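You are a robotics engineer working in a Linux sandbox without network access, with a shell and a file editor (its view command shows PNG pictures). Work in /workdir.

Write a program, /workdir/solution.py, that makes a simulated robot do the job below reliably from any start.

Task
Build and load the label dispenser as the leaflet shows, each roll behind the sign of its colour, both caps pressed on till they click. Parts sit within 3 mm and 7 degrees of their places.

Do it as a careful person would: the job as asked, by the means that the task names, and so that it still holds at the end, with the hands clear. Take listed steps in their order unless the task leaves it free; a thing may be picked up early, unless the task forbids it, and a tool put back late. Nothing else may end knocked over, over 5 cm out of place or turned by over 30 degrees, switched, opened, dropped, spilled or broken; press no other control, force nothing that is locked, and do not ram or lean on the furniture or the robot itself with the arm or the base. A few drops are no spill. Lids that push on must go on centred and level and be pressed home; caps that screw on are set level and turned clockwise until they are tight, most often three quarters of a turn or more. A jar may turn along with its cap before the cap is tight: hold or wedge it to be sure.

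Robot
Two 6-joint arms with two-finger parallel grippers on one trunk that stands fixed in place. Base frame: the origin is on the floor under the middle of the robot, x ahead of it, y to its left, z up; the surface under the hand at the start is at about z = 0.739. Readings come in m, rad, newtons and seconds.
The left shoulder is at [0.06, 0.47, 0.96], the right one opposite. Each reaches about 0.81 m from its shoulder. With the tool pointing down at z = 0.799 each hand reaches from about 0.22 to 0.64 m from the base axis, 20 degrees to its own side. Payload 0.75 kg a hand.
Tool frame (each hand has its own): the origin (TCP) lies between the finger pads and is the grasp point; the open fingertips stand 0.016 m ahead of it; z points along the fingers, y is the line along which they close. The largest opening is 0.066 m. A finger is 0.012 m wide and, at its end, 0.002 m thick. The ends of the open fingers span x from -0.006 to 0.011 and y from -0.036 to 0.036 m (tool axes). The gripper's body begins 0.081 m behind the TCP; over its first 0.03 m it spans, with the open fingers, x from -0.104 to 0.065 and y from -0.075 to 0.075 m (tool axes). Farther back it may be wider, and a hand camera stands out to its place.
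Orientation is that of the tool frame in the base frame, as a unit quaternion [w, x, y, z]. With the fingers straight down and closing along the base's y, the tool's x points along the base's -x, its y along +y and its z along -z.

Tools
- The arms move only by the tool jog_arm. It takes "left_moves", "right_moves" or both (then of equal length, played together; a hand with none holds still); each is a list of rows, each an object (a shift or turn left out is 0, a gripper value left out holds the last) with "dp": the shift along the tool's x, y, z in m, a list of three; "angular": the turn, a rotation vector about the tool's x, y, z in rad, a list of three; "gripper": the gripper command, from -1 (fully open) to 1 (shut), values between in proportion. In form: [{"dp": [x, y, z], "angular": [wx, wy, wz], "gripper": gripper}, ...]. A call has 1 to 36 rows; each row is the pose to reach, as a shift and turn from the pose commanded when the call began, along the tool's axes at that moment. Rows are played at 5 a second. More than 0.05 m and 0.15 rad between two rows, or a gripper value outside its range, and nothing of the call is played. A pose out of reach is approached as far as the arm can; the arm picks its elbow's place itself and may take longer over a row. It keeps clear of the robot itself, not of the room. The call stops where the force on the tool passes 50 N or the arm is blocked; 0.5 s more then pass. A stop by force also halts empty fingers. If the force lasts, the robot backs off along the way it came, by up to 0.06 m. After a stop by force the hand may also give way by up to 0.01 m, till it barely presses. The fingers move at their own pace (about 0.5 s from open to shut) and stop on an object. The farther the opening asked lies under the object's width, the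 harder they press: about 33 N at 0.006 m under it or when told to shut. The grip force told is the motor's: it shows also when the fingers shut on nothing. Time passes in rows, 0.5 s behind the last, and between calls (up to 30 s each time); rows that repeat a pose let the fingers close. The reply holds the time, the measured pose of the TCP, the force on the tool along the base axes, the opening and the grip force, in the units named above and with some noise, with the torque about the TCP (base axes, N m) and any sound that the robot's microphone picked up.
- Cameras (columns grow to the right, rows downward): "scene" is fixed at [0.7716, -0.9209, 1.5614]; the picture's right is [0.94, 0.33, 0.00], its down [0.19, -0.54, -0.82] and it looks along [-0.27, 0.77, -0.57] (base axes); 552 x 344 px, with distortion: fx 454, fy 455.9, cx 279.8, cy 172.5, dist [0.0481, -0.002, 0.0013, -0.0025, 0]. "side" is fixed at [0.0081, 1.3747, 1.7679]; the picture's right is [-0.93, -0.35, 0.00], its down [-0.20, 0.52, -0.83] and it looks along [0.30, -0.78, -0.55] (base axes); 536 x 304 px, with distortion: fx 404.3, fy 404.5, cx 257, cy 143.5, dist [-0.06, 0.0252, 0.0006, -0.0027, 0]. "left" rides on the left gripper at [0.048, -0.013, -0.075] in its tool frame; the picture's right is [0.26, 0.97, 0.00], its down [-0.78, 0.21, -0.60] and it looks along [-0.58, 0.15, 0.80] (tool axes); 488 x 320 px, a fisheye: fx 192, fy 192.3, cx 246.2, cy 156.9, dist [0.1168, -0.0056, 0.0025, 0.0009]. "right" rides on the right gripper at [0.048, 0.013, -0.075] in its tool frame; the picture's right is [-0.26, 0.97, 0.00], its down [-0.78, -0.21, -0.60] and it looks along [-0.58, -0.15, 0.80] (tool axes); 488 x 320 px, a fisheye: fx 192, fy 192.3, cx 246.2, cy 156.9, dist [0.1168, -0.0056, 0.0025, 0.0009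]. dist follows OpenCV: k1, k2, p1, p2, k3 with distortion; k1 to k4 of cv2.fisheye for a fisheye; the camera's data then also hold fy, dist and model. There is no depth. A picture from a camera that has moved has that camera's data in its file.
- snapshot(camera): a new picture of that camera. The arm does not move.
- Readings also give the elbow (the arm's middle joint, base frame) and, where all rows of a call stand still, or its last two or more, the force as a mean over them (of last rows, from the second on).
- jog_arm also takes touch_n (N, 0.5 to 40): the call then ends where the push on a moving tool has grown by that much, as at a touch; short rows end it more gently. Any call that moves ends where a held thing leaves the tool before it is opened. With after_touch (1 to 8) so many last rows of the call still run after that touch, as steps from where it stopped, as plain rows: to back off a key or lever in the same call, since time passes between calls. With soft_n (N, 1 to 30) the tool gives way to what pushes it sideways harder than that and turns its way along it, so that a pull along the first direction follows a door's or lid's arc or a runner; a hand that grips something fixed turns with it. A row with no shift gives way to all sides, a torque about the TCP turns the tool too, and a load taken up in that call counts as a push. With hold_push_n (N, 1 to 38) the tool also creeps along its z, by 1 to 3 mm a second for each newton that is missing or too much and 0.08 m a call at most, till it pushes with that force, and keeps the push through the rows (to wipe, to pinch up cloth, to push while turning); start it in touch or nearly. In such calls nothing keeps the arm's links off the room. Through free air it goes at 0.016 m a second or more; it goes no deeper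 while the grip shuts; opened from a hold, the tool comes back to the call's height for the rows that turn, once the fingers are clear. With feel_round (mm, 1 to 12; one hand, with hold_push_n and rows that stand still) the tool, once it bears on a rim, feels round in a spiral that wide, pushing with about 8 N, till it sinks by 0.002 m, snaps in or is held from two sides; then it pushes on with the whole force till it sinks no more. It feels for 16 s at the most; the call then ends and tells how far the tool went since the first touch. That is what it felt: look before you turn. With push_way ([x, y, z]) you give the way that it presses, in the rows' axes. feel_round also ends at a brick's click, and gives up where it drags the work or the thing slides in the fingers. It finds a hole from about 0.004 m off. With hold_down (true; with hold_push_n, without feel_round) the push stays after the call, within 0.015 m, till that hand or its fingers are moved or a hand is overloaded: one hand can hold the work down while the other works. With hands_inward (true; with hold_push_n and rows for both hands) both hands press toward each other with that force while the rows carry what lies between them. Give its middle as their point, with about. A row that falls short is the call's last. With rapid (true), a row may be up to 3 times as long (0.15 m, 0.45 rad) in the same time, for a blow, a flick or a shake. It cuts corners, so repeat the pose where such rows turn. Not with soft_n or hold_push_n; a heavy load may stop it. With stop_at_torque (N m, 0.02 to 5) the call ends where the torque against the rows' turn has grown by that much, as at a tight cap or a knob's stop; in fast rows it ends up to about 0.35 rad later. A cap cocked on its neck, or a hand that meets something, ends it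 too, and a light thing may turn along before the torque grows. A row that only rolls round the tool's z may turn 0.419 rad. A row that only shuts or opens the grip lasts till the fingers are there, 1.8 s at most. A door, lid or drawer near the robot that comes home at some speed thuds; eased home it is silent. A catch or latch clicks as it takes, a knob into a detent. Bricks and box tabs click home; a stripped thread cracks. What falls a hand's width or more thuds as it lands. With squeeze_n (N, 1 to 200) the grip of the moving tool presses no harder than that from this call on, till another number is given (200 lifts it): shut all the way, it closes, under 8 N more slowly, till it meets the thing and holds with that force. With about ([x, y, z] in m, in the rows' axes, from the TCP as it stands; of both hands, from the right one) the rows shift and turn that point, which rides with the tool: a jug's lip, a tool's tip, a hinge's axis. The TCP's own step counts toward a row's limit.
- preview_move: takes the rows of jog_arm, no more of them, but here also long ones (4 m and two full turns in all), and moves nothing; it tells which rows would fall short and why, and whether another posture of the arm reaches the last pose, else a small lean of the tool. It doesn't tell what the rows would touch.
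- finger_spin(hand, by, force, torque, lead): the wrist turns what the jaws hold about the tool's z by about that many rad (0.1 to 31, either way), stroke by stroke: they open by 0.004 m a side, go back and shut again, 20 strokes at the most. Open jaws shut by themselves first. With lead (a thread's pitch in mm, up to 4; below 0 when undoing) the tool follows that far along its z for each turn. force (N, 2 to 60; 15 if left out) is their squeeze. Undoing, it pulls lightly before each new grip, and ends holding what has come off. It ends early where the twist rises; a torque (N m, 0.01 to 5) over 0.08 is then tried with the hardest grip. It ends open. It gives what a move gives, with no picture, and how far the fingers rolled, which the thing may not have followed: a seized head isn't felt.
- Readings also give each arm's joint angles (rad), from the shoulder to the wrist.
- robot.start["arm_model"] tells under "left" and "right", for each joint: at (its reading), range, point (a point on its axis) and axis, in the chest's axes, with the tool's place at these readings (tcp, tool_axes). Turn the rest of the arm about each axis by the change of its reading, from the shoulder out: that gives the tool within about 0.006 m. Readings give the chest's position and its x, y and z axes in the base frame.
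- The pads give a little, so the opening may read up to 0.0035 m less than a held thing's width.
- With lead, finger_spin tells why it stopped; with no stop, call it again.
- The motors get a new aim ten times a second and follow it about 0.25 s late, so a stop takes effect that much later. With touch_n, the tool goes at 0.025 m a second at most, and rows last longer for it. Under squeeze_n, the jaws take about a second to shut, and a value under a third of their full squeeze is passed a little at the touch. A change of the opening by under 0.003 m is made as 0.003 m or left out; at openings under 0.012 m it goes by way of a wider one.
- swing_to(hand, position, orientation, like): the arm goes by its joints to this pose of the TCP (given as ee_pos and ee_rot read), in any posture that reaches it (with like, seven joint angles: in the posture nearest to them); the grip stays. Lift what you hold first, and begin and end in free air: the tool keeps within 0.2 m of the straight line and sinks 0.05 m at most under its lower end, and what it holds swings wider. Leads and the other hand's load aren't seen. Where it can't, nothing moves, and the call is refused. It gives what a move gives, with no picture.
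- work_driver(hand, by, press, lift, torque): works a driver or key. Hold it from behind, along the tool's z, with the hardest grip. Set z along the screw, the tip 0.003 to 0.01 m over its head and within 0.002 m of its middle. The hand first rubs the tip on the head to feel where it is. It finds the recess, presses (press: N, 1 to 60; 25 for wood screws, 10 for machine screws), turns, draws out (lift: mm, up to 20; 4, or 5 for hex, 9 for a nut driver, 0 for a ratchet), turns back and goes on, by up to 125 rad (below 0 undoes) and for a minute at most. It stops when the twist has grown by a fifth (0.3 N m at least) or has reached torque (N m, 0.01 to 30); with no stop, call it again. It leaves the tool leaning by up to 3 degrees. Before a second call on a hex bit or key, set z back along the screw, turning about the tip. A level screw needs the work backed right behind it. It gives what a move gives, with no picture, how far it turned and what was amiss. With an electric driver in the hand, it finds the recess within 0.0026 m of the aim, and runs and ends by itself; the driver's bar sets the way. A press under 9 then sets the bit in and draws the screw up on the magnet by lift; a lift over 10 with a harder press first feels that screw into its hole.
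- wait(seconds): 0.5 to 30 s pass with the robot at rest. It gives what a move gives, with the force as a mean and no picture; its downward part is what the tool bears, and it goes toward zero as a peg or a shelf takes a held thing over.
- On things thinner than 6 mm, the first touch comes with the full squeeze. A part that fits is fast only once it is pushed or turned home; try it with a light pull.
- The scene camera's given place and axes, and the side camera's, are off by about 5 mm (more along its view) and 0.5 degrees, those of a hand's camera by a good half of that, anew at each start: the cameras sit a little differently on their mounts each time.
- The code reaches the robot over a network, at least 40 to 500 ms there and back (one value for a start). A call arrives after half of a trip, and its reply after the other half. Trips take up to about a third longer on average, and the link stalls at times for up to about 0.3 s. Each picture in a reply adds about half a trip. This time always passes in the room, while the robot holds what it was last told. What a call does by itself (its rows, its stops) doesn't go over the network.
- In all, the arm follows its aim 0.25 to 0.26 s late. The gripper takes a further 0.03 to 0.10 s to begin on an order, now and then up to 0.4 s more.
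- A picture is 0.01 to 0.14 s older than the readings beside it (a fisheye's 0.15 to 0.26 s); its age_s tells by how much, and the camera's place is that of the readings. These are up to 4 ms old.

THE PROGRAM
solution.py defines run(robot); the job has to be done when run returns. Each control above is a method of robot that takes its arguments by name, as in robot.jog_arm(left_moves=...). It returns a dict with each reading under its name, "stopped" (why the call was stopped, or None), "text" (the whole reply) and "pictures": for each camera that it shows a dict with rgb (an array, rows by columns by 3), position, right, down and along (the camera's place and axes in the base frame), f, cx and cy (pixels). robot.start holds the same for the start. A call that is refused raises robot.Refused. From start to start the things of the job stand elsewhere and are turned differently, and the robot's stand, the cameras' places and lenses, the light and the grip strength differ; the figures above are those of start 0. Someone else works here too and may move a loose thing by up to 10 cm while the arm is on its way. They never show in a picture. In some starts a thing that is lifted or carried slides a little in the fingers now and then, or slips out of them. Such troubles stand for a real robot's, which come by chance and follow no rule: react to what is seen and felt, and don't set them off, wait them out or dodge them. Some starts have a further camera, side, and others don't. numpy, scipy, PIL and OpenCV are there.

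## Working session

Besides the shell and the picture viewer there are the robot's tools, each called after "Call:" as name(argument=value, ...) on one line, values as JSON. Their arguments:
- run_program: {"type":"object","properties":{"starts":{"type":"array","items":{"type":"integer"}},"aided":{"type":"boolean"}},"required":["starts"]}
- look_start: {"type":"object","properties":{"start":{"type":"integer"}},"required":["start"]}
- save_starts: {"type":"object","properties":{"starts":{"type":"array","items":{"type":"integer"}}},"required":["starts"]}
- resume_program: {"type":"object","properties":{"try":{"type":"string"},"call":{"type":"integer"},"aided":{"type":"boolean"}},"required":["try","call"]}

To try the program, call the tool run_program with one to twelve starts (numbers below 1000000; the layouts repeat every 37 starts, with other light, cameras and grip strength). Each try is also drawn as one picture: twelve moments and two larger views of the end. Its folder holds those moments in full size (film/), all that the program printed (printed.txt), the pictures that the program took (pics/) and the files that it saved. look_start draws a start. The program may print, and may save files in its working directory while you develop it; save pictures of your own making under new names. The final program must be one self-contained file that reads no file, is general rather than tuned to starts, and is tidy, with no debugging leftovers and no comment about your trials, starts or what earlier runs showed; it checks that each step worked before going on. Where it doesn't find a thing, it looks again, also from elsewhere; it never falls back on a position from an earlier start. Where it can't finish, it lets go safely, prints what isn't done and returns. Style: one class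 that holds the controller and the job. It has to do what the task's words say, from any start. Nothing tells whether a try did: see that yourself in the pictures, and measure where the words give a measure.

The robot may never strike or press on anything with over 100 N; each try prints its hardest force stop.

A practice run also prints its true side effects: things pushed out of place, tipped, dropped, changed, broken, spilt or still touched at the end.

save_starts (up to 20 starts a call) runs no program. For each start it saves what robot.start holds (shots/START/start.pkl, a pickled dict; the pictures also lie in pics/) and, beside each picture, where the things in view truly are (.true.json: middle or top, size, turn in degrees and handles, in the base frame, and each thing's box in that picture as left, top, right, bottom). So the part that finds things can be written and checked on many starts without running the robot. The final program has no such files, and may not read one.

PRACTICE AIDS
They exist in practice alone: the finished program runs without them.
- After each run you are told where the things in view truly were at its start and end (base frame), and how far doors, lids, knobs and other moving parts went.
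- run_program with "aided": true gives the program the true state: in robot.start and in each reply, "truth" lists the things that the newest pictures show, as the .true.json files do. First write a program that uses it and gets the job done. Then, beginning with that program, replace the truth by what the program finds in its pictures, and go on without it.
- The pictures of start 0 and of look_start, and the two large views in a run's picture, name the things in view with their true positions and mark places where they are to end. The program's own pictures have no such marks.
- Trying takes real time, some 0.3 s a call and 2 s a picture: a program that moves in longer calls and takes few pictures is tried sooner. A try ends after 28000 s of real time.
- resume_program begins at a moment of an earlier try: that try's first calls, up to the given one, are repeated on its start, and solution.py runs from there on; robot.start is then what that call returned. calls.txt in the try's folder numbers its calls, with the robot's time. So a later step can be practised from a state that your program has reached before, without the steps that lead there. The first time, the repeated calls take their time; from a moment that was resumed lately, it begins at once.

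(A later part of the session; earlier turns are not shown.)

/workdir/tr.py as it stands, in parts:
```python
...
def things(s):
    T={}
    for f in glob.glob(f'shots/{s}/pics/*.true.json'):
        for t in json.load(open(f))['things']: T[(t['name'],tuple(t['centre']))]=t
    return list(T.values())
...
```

View /workdir/v/a.png

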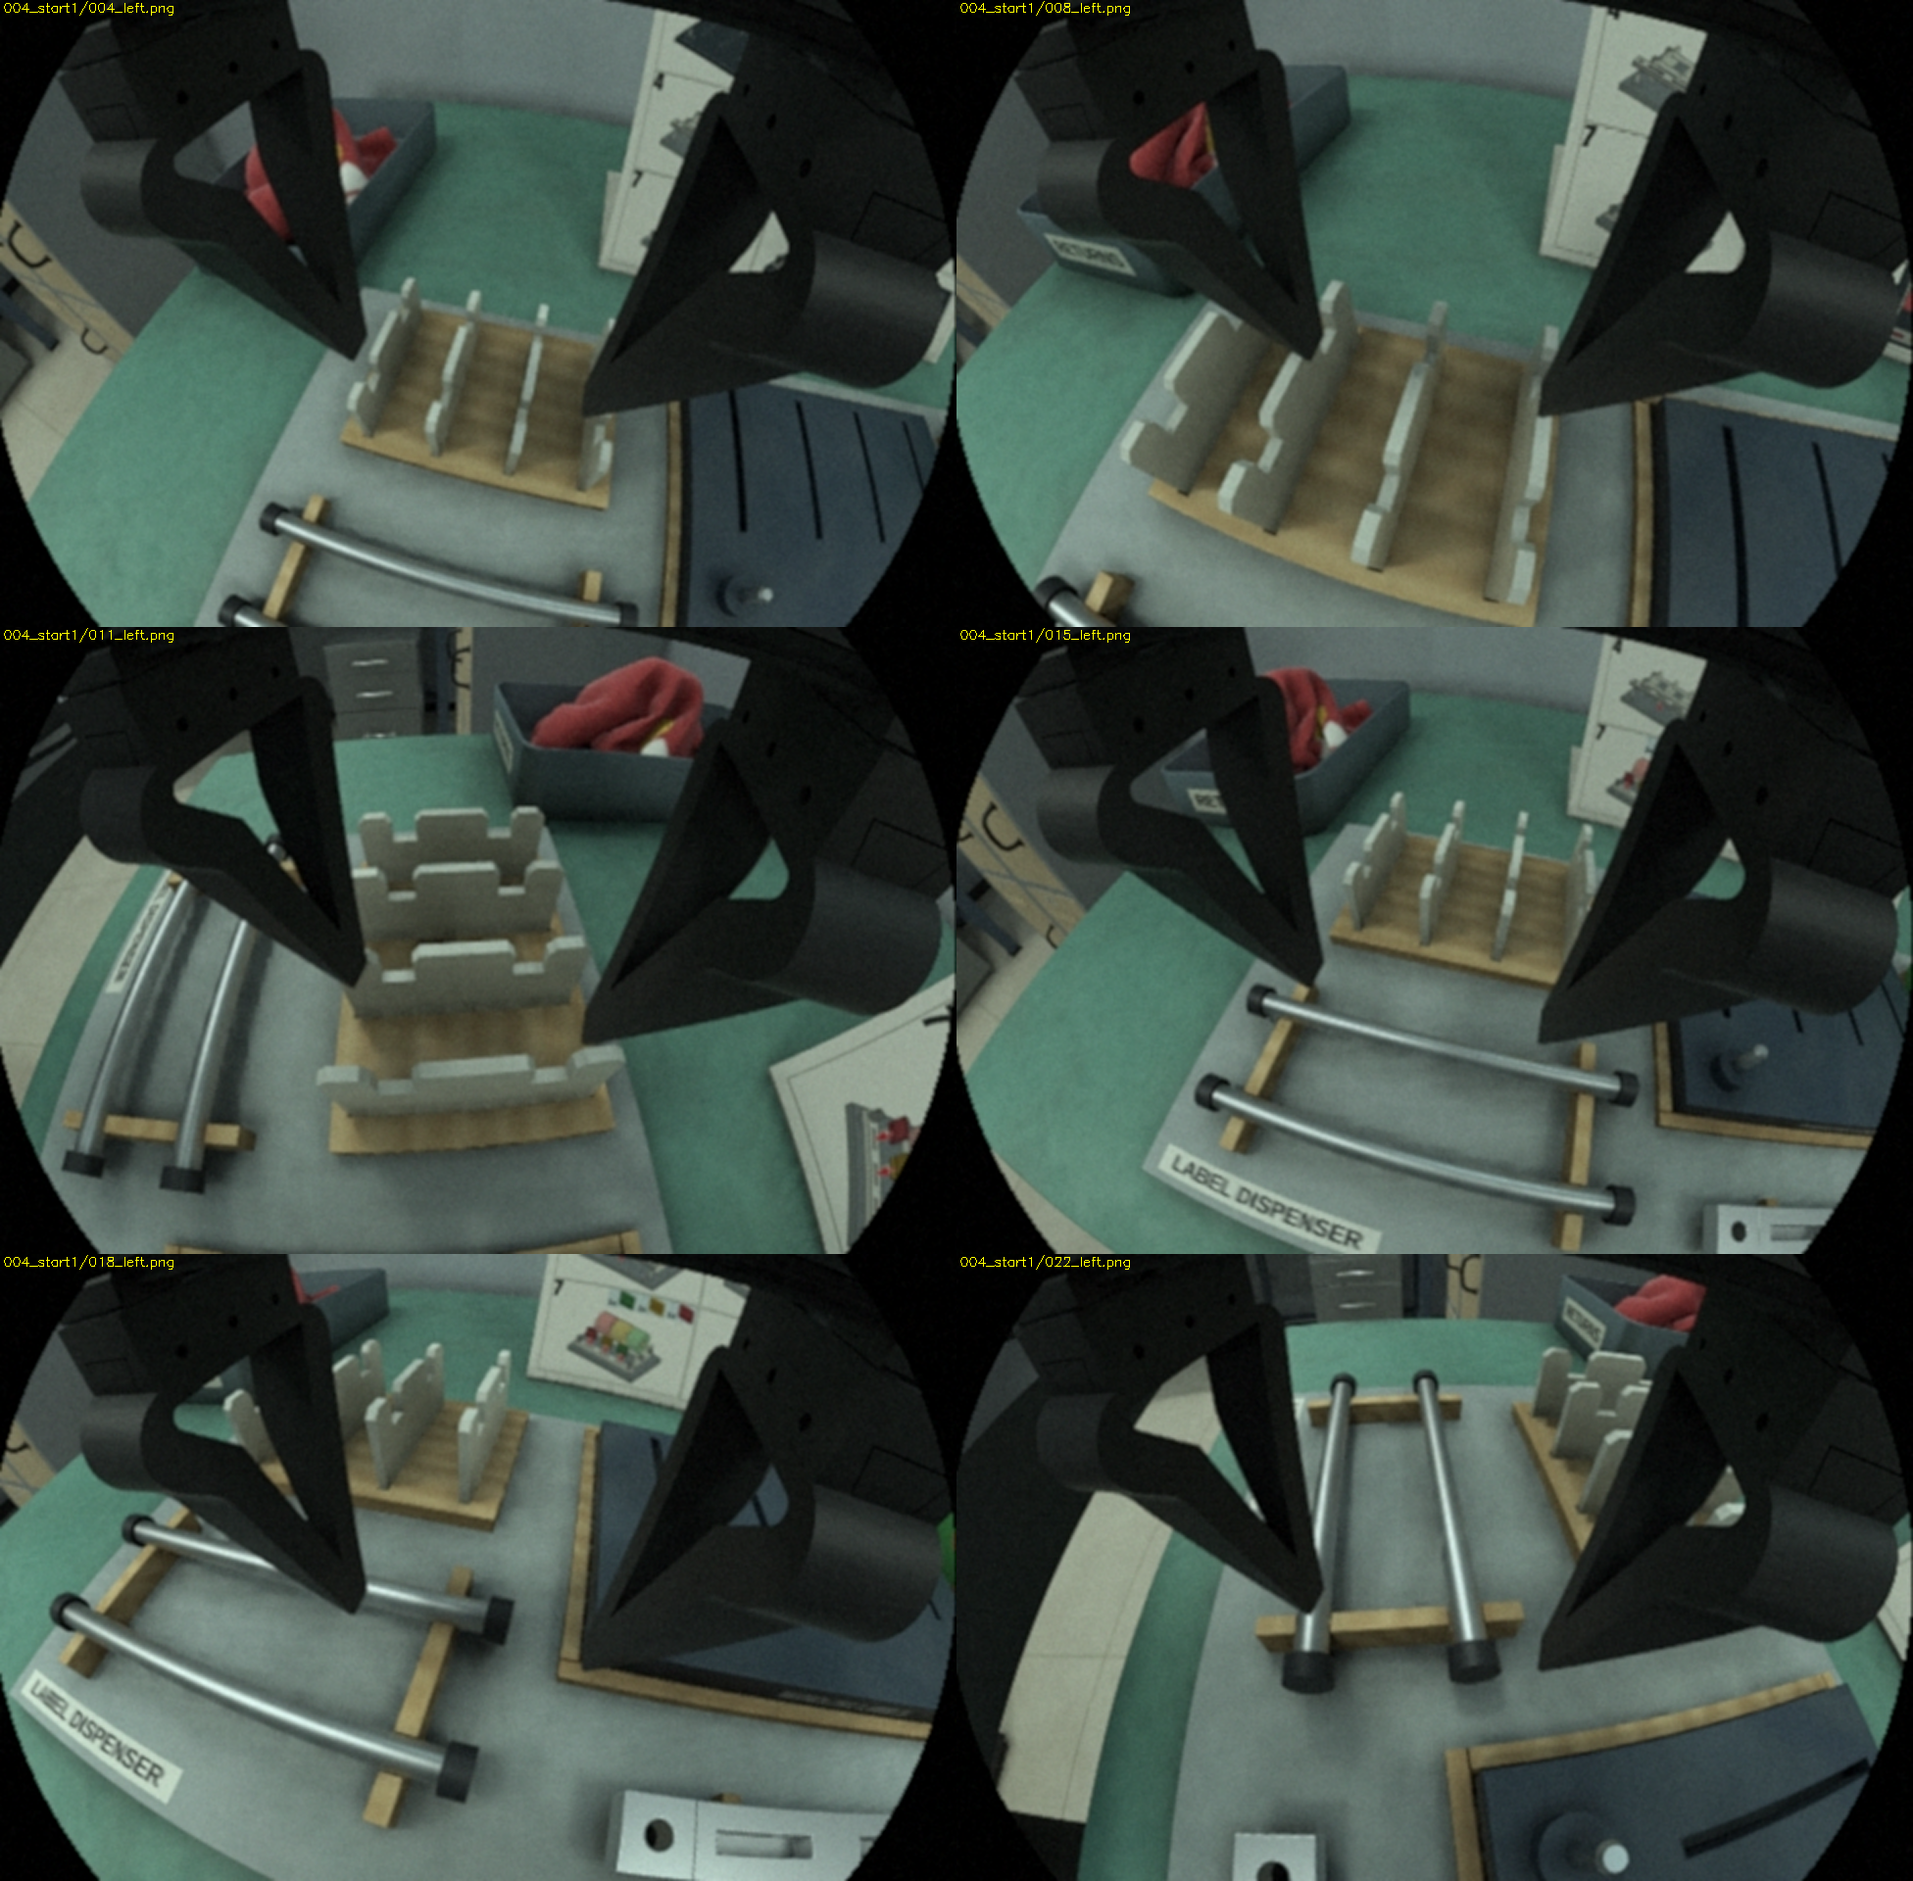

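View /workdir/v/b.png

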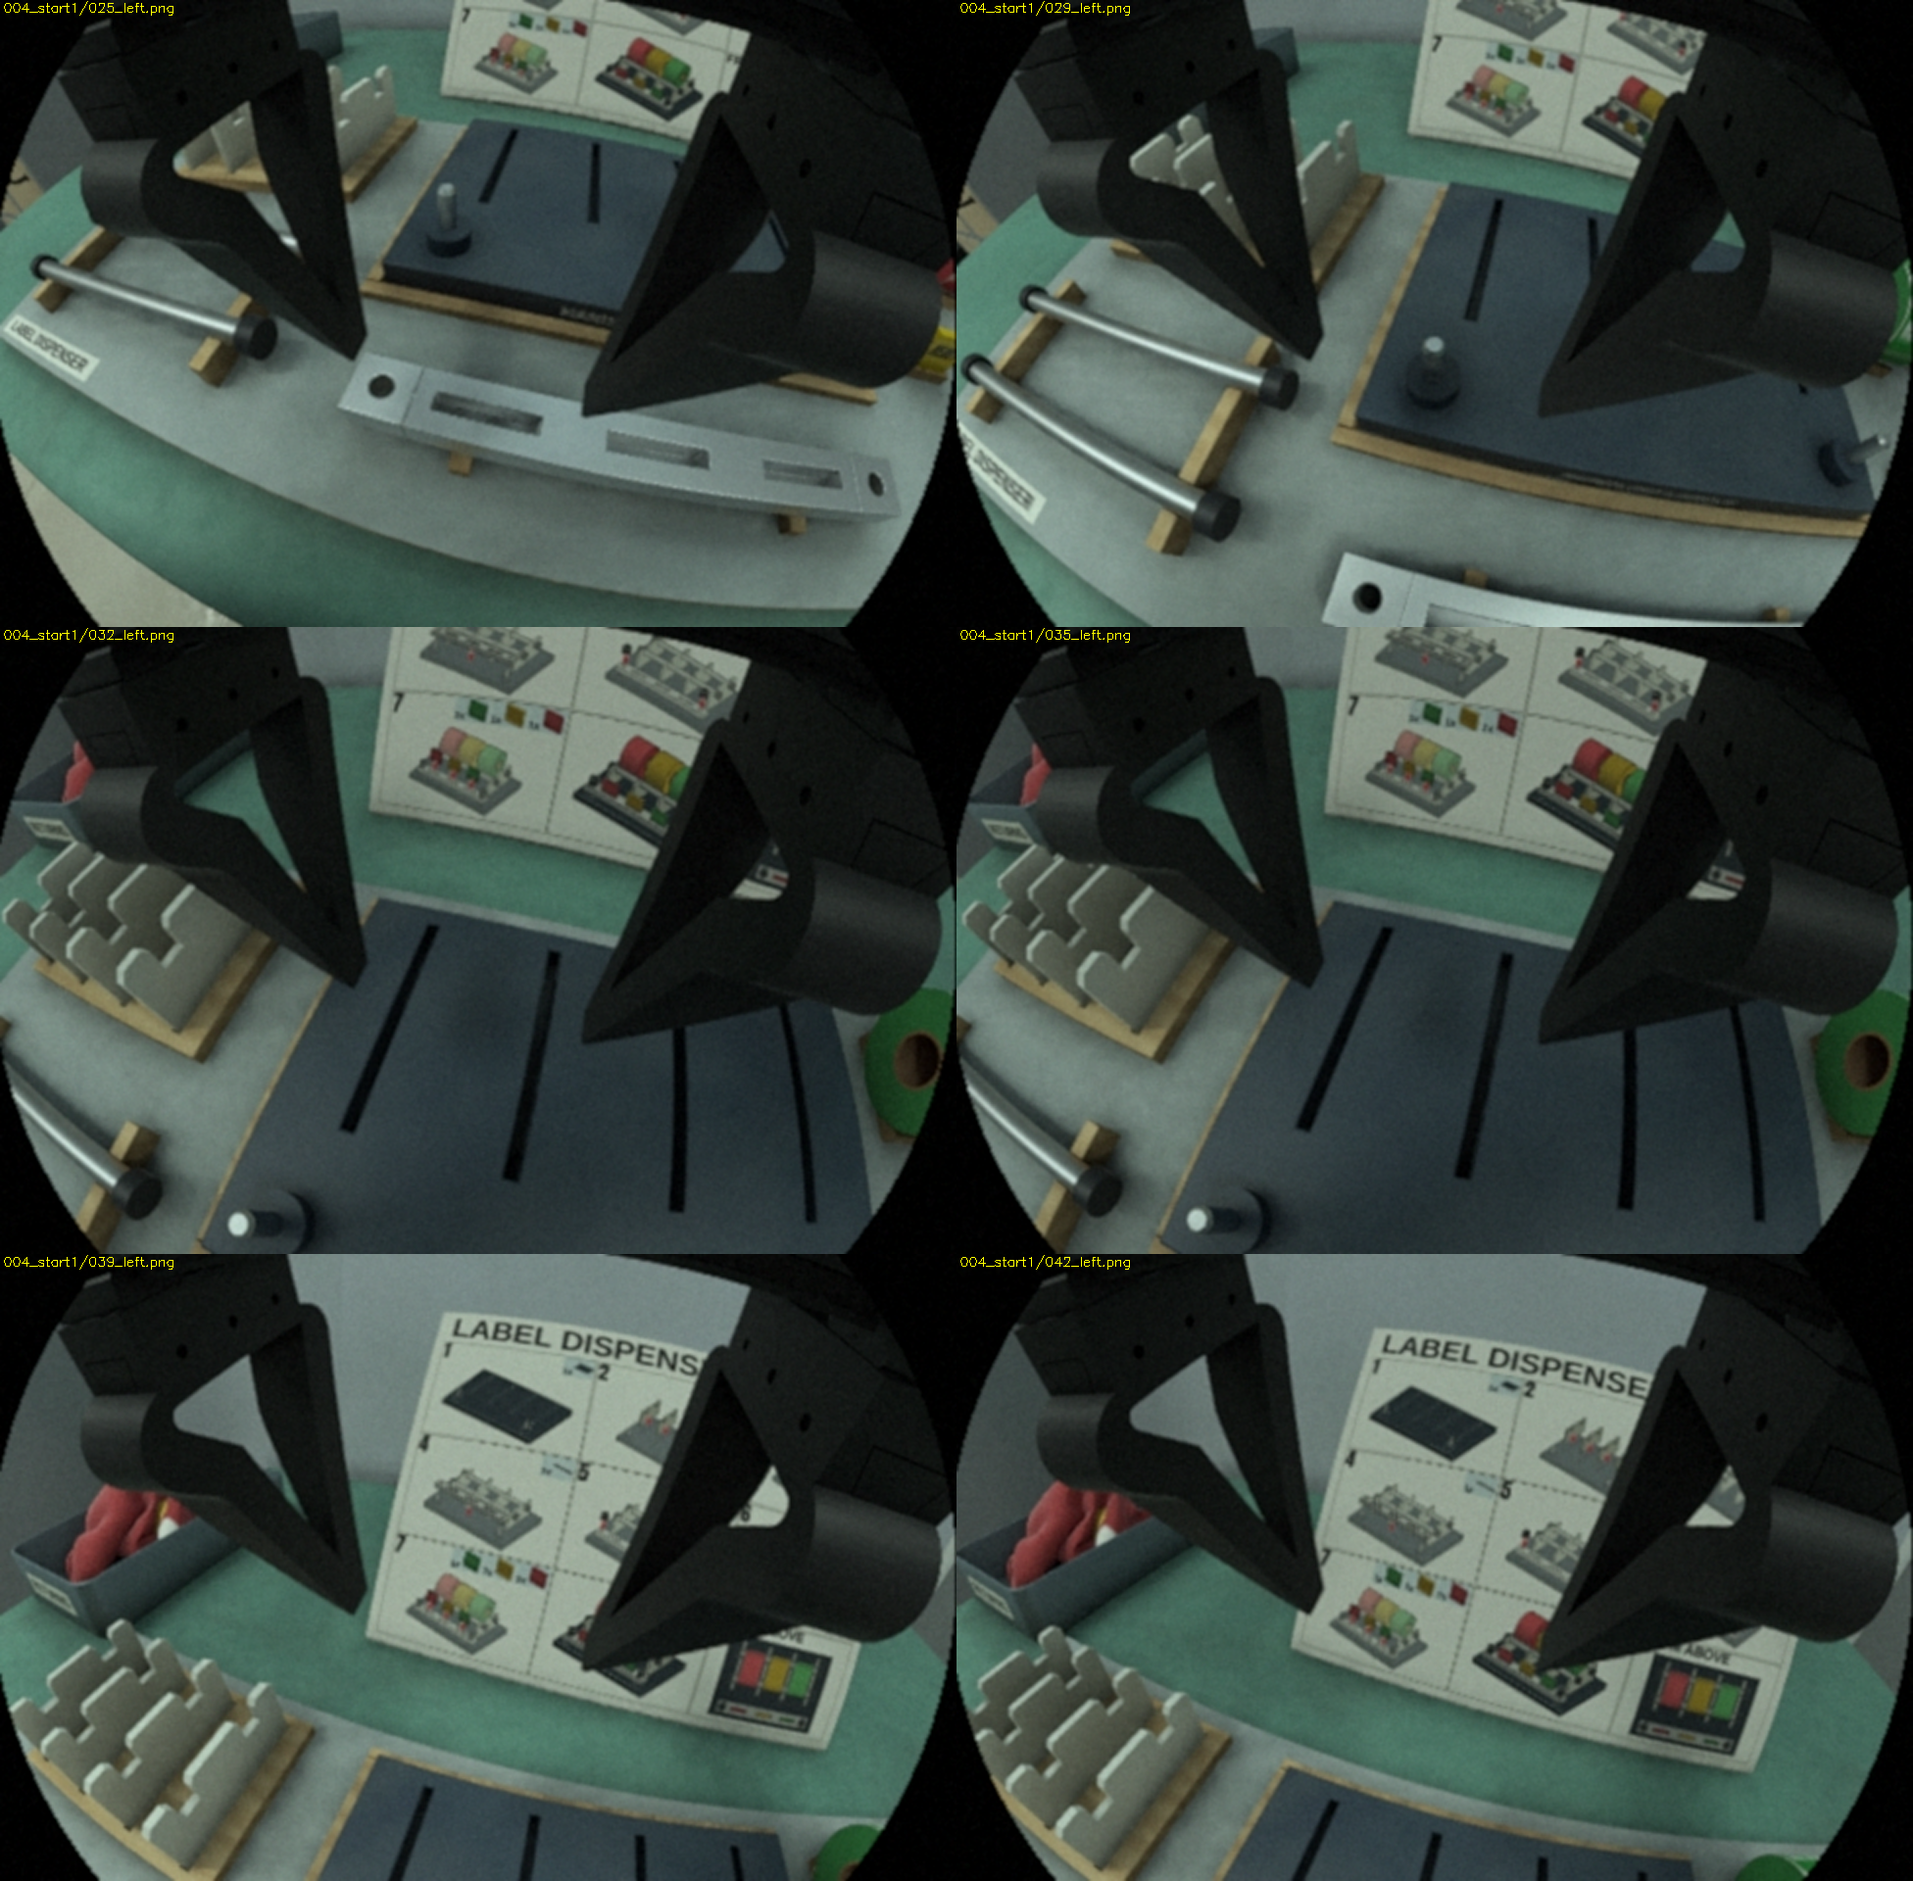

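View /workdir/v/c.png

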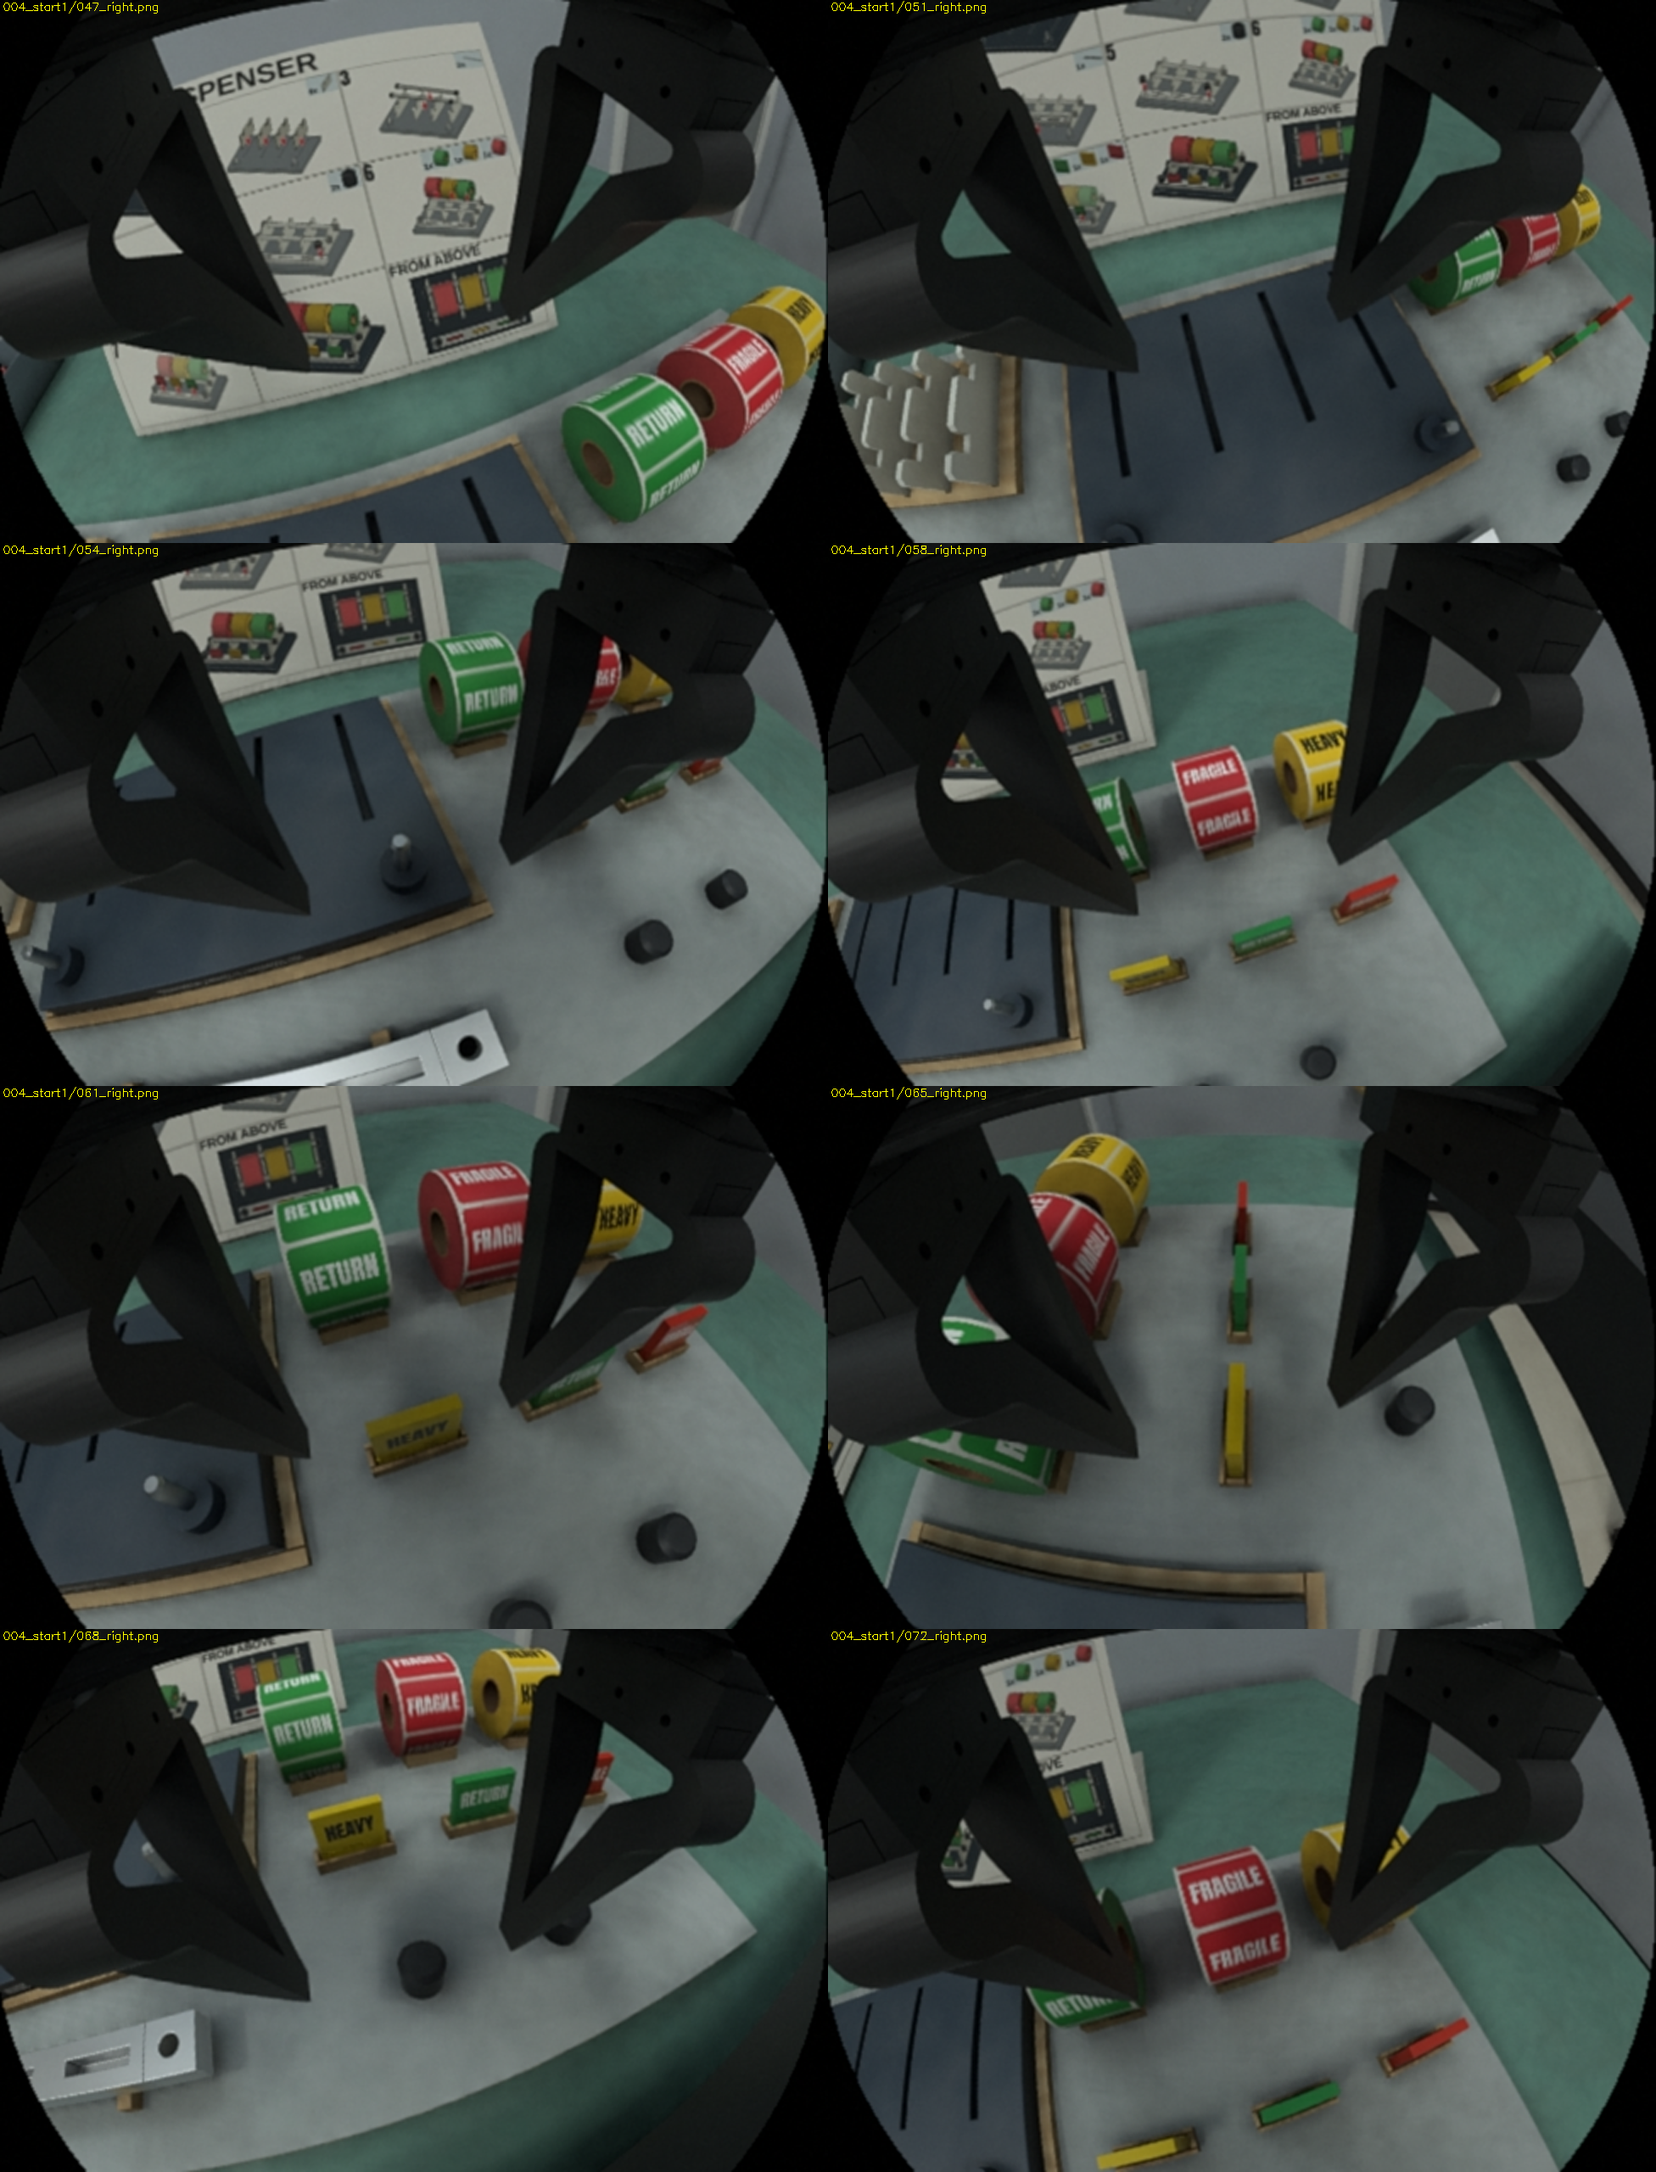

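```bash
cd /workdir; cat > layouts.py <<'E'
from tr import *
def board(s):
    T=things(s)
    D=np.array([t['centre'] for t in T if t['name']=='divider plate']).mean(0)
    S=np.array([t['centre'] for t in T if t['name']=='lane sign']).mean(0)
    g=[t for t in T if t['name']=='guide bar'][0]
    a=np.arctan2(*(D-S)[[1,0]])-np.arctan2(525,95)
    R=np.array([[np.cos(a),-np.sin(a)],[np.sin(a),np.cos(a)]])
    c=((D[:2]-R@[0.075,0.26])+(S[:2]-R@[-0.02,-0.265])+np.array(g['centre'][:2])-R@[-0.105,0])/3
    return np.array([c[0],c[1],g['foot_top_z'][0]-0.008]),a
if __name__=='__main__':
  SL=np.array([0.06,0.47]); SR=np.array([0.06,-0.47])
  print('s   x     y    yaw | L: rack0 rack3 | roller | slot L: 0..3 | slot R 0..3 | rodmid L R | bar L R | barpl L R| posts R | rolls R | signs R')
  for s in range(37):
    c,a=board(s); R=np.array([[np.cos(a),-np.sin(a)],[np.sin(a),np.cos(a)]])
    def d(S,*P): return ' '.join('%3d'%(1000*np.linalg.norm(c[:2]+R@np.array(p)/1000-S)) for p in P)
    sl=[(70,87),(70,29),(70,-29),(70,-87)]
    print('%2d %.3f %6.3f %4.1f'%(s,c[0],c[1],np.degrees(a)),'|',d(SL,(75,192),(75,327)),'|',d(SL,(-42,260)),'|',d(SL,*sl),'|',d(SR,*sl),'|',d(SL,(98,0)),d(SR,(98,0)),'|',d(SL,(-105,0)),d(SR,(-105,0)),'|',d(SL,(-20,0)),d(SR,(-20,0)),'|',d(SR,(-20,98)),'|',d(SR,(85,-180)),'|',d(SR,(-20,-190)))
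E
python3 layouts.py
```

```text
s   x     y    yaw | L: rack0 rack3 | roller | slot L: 0..3 | slot R 0..3 | rodmid L R | bar L R | barpl L R| posts R | rolls R | signs R
 0 0.457  0.062  3.1 | 508 460 | 372 | 560 597 638 680 | 775 731 689 650 | 638 730 | 506 601 | 556 650 | 730 | 607 | 515
 1 0.383 -0.049 -5.0 | 532 470 | 397 | 593 634 677 722 | 641 594 548 505 | 674 588 | 554 482 | 599 519 | 606 | 456 | 369
 2 0.495 -0.012  3.5 | 574 512 | 439 | 634 674 716 761 | 741 702 666 632 | 714 705 | 589 558 | 637 616 | 688 | 601 | 502
 3 0.395 -0.063 -4.1 | 546 481 | 412 | 609 651 695 740 | 638 592 548 508 | 691 589 | 573 474 | 617 515 | 599 | 463 | 372
 4 0.502 -0.105 -3.4 | 654 592 | 519 | 713 752 793 836 | 683 644 608 575 | 792 648 | 660 501 | 711 558 | 631 | 546 | 446
 5 0.398 -0.011  1.1 | 500 434 | 365 | 564 607 652 699 | 681 636 594 554 | 647 634 | 536 512 | 576 558 | 640 | 510 | 419
 6 0.531  0.015 -0.4 | 607 563 | 473 | 655 689 726 766 | 787 746 707 670 | 729 747 | 583 608 | 640 662 | 737 | 632 | 538
 7 0.460  0.031  2.8 | 524 471 | 389 | 581 619 661 705 | 752 710 669 631 | 660 709 | 532 577 | 581 628 | 706 | 591 | 497
 8 0.396 -0.020 -1.9 | 513 452 | 378 | 575 616 659 705 | 673 626 582 540 | 656 622 | 538 509 | 582 550 | 634 | 493 | 404
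 9 0.433  0.027 -0.8 | 516 467 | 381 | 570 607 648 691 | 732 686 643 601 | 647 683 | 516 565 | 566 609 | 692 | 554 | 465
10 0.435  0.012 -6.6 | 546 507 | 412 | 592 626 663 703 | 721 673 626 582 | 666 666 | 521 563 | 578 600 | 687 | 527 | 445
11 0.440 -0.037 -0.8 | 556 494 | 421 | 617 658 700 745 | 687 644 603 566 | 698 643 | 575 514 | 622 563 | 642 | 526 | 432
12 0.459  0.101  6.8 | 482 436 | 347 | 534 571 612 655 | 808 765 725 687 | 612 765 | 482 631 | 531 683 | 760 | 645 | 552
13 0.440 -0.068  0.3 | 570 499 | 436 | 636 678 723 770 | 664 623 585 550 | 719 625 | 604 486 | 647 539 | 616 | 516 | 418
14 0.418 -0.060 -4.8 | 565 505 | 430 | 624 664 706 750 | 655 610 566 526 | 704 607 | 579 489 | 626 532 | 615 | 482 | 391
15 0.432 -0.025  2.8 | 529 461 | 395 | 595 638 683 730 | 691 649 610 574 | 678 650 | 566 514 | 607 566 | 643 | 537 | 441
16 0.412 -0.053  6.6 | 517 432 | 388 | 593 641 689 739 | 656 616 580 548 | 680 620 | 589 474 | 621 531 | 604 | 519 | 419
17 0.418 -0.039  4.2 | 522 445 | 390 | 592 637 684 733 | 671 630 592 557 | 677 632 | 575 493 | 612 546 | 622 | 523 | 426
18 0.511 -0.082 -3.9 | 651 594 | 516 | 706 743 782 824 | 705 665 627 593 | 783 667 | 645 524 | 699 580 | 654 | 560 | 462
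19 0.529 -0.059 -4.3 | 655 605 | 520 | 705 740 778 818 | 735 694 656 620 | 780 696 | 635 555 | 692 610 | 684 | 585 | 489
20 0.448 -0.015  4.6 | 531 462 | 397 | 597 640 685 731 | 709 668 630 596 | 680 670 | 568 529 | 609 584 | 658 | 563 | 465
21 0.408  0.026 -1.7 | 497 448 | 362 | 552 590 631 675 | 717 670 624 581 | 630 665 | 503 555 | 551 595 | 680 | 530 | 445
22 0.421  0.082  6.8 | 454 400 | 318 | 512 553 596 642 | 771 727 686 647 | 593 726 | 476 597 | 518 646 | 726 | 604 | 512
23 0.396  0.088  2.4 | 443 400 | 308 | 497 535 576 620 | 762 714 669 626 | 575 709 | 450 599 | 496 640 | 725 | 573 | 489
24 0.432  0.104  4.5 | 463 422 | 328 | 514 550 590 633 | 795 750 706 666 | 591 747 | 460 625 | 509 671 | 753 | 618 | 530
25 0.404 -0.001  1.8 | 496 432 | 362 | 561 603 647 694 | 693 649 606 567 | 643 647 | 531 523 | 572 569 | 651 | 524 | 432
26 0.446 -0.153 -6.9 | 654 586 | 520 | 717 757 800 844 | 611 570 532 497 | 797 572 | 672 433 | 720 486 | 562 | 467 | 367
27 0.538  0.003  2.7 | 608 554 | 472 | 661 698 738 779 | 782 744 708 675 | 738 748 | 601 598 | 655 657 | 728 | 643 | 545
28 0.385 -0.140 -6.0 | 598 523 | 465 | 666 710 755 802 | 574 530 489 451 | 750 529 | 638 405 | 680 450 | 532 | 415 | 318
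29 0.534  0.030  4.5 | 586 534 | 450 | 639 676 716 758 | 799 760 724 691 | 716 764 | 580 614 | 633 674 | 744 | 659 | 561
30 0.447  0.046 -2.7 | 526 487 | 392 | 572 607 644 684 | 756 709 664 621 | 646 704 | 504 592 | 559 633 | 718 | 569 | 484
31 0.432 -0.005 -1.0 | 532 476 | 397 | 590 629 670 715 | 706 662 619 579 | 669 659 | 543 537 | 590 583 | 665 | 534 | 444
32 0.551 -0.030 -1.6 | 650 601 | 515 | 700 734 772 811 | 770 730 693 659 | 774 733 | 629 587 | 686 645 | 717 | 626 | 529
33 0.476  0.002 -5.7 | 583 543 | 449 | 628 661 697 736 | 740 694 650 608 | 701 690 | 553 573 | 611 617 | 700 | 559 | 472
34 0.450 -0.073  0.4 | 580 510 | 447 | 646 689 733 779 | 667 626 589 555 | 729 629 | 613 487 | 657 542 | 617 | 523 | 424
35 0.450 -0.010  5.2 | 528 459 | 394 | 594 637 682 729 | 713 673 636 602 | 677 676 | 566 533 | 607 588 | 662 | 569 | 471
36 0.469 -0.073 -3.5 | 610 550 | 475 | 668 706 748 791 | 682 640 600 564 | 747 640 | 616 505 | 666 557 | 634 | 527 | 431
```

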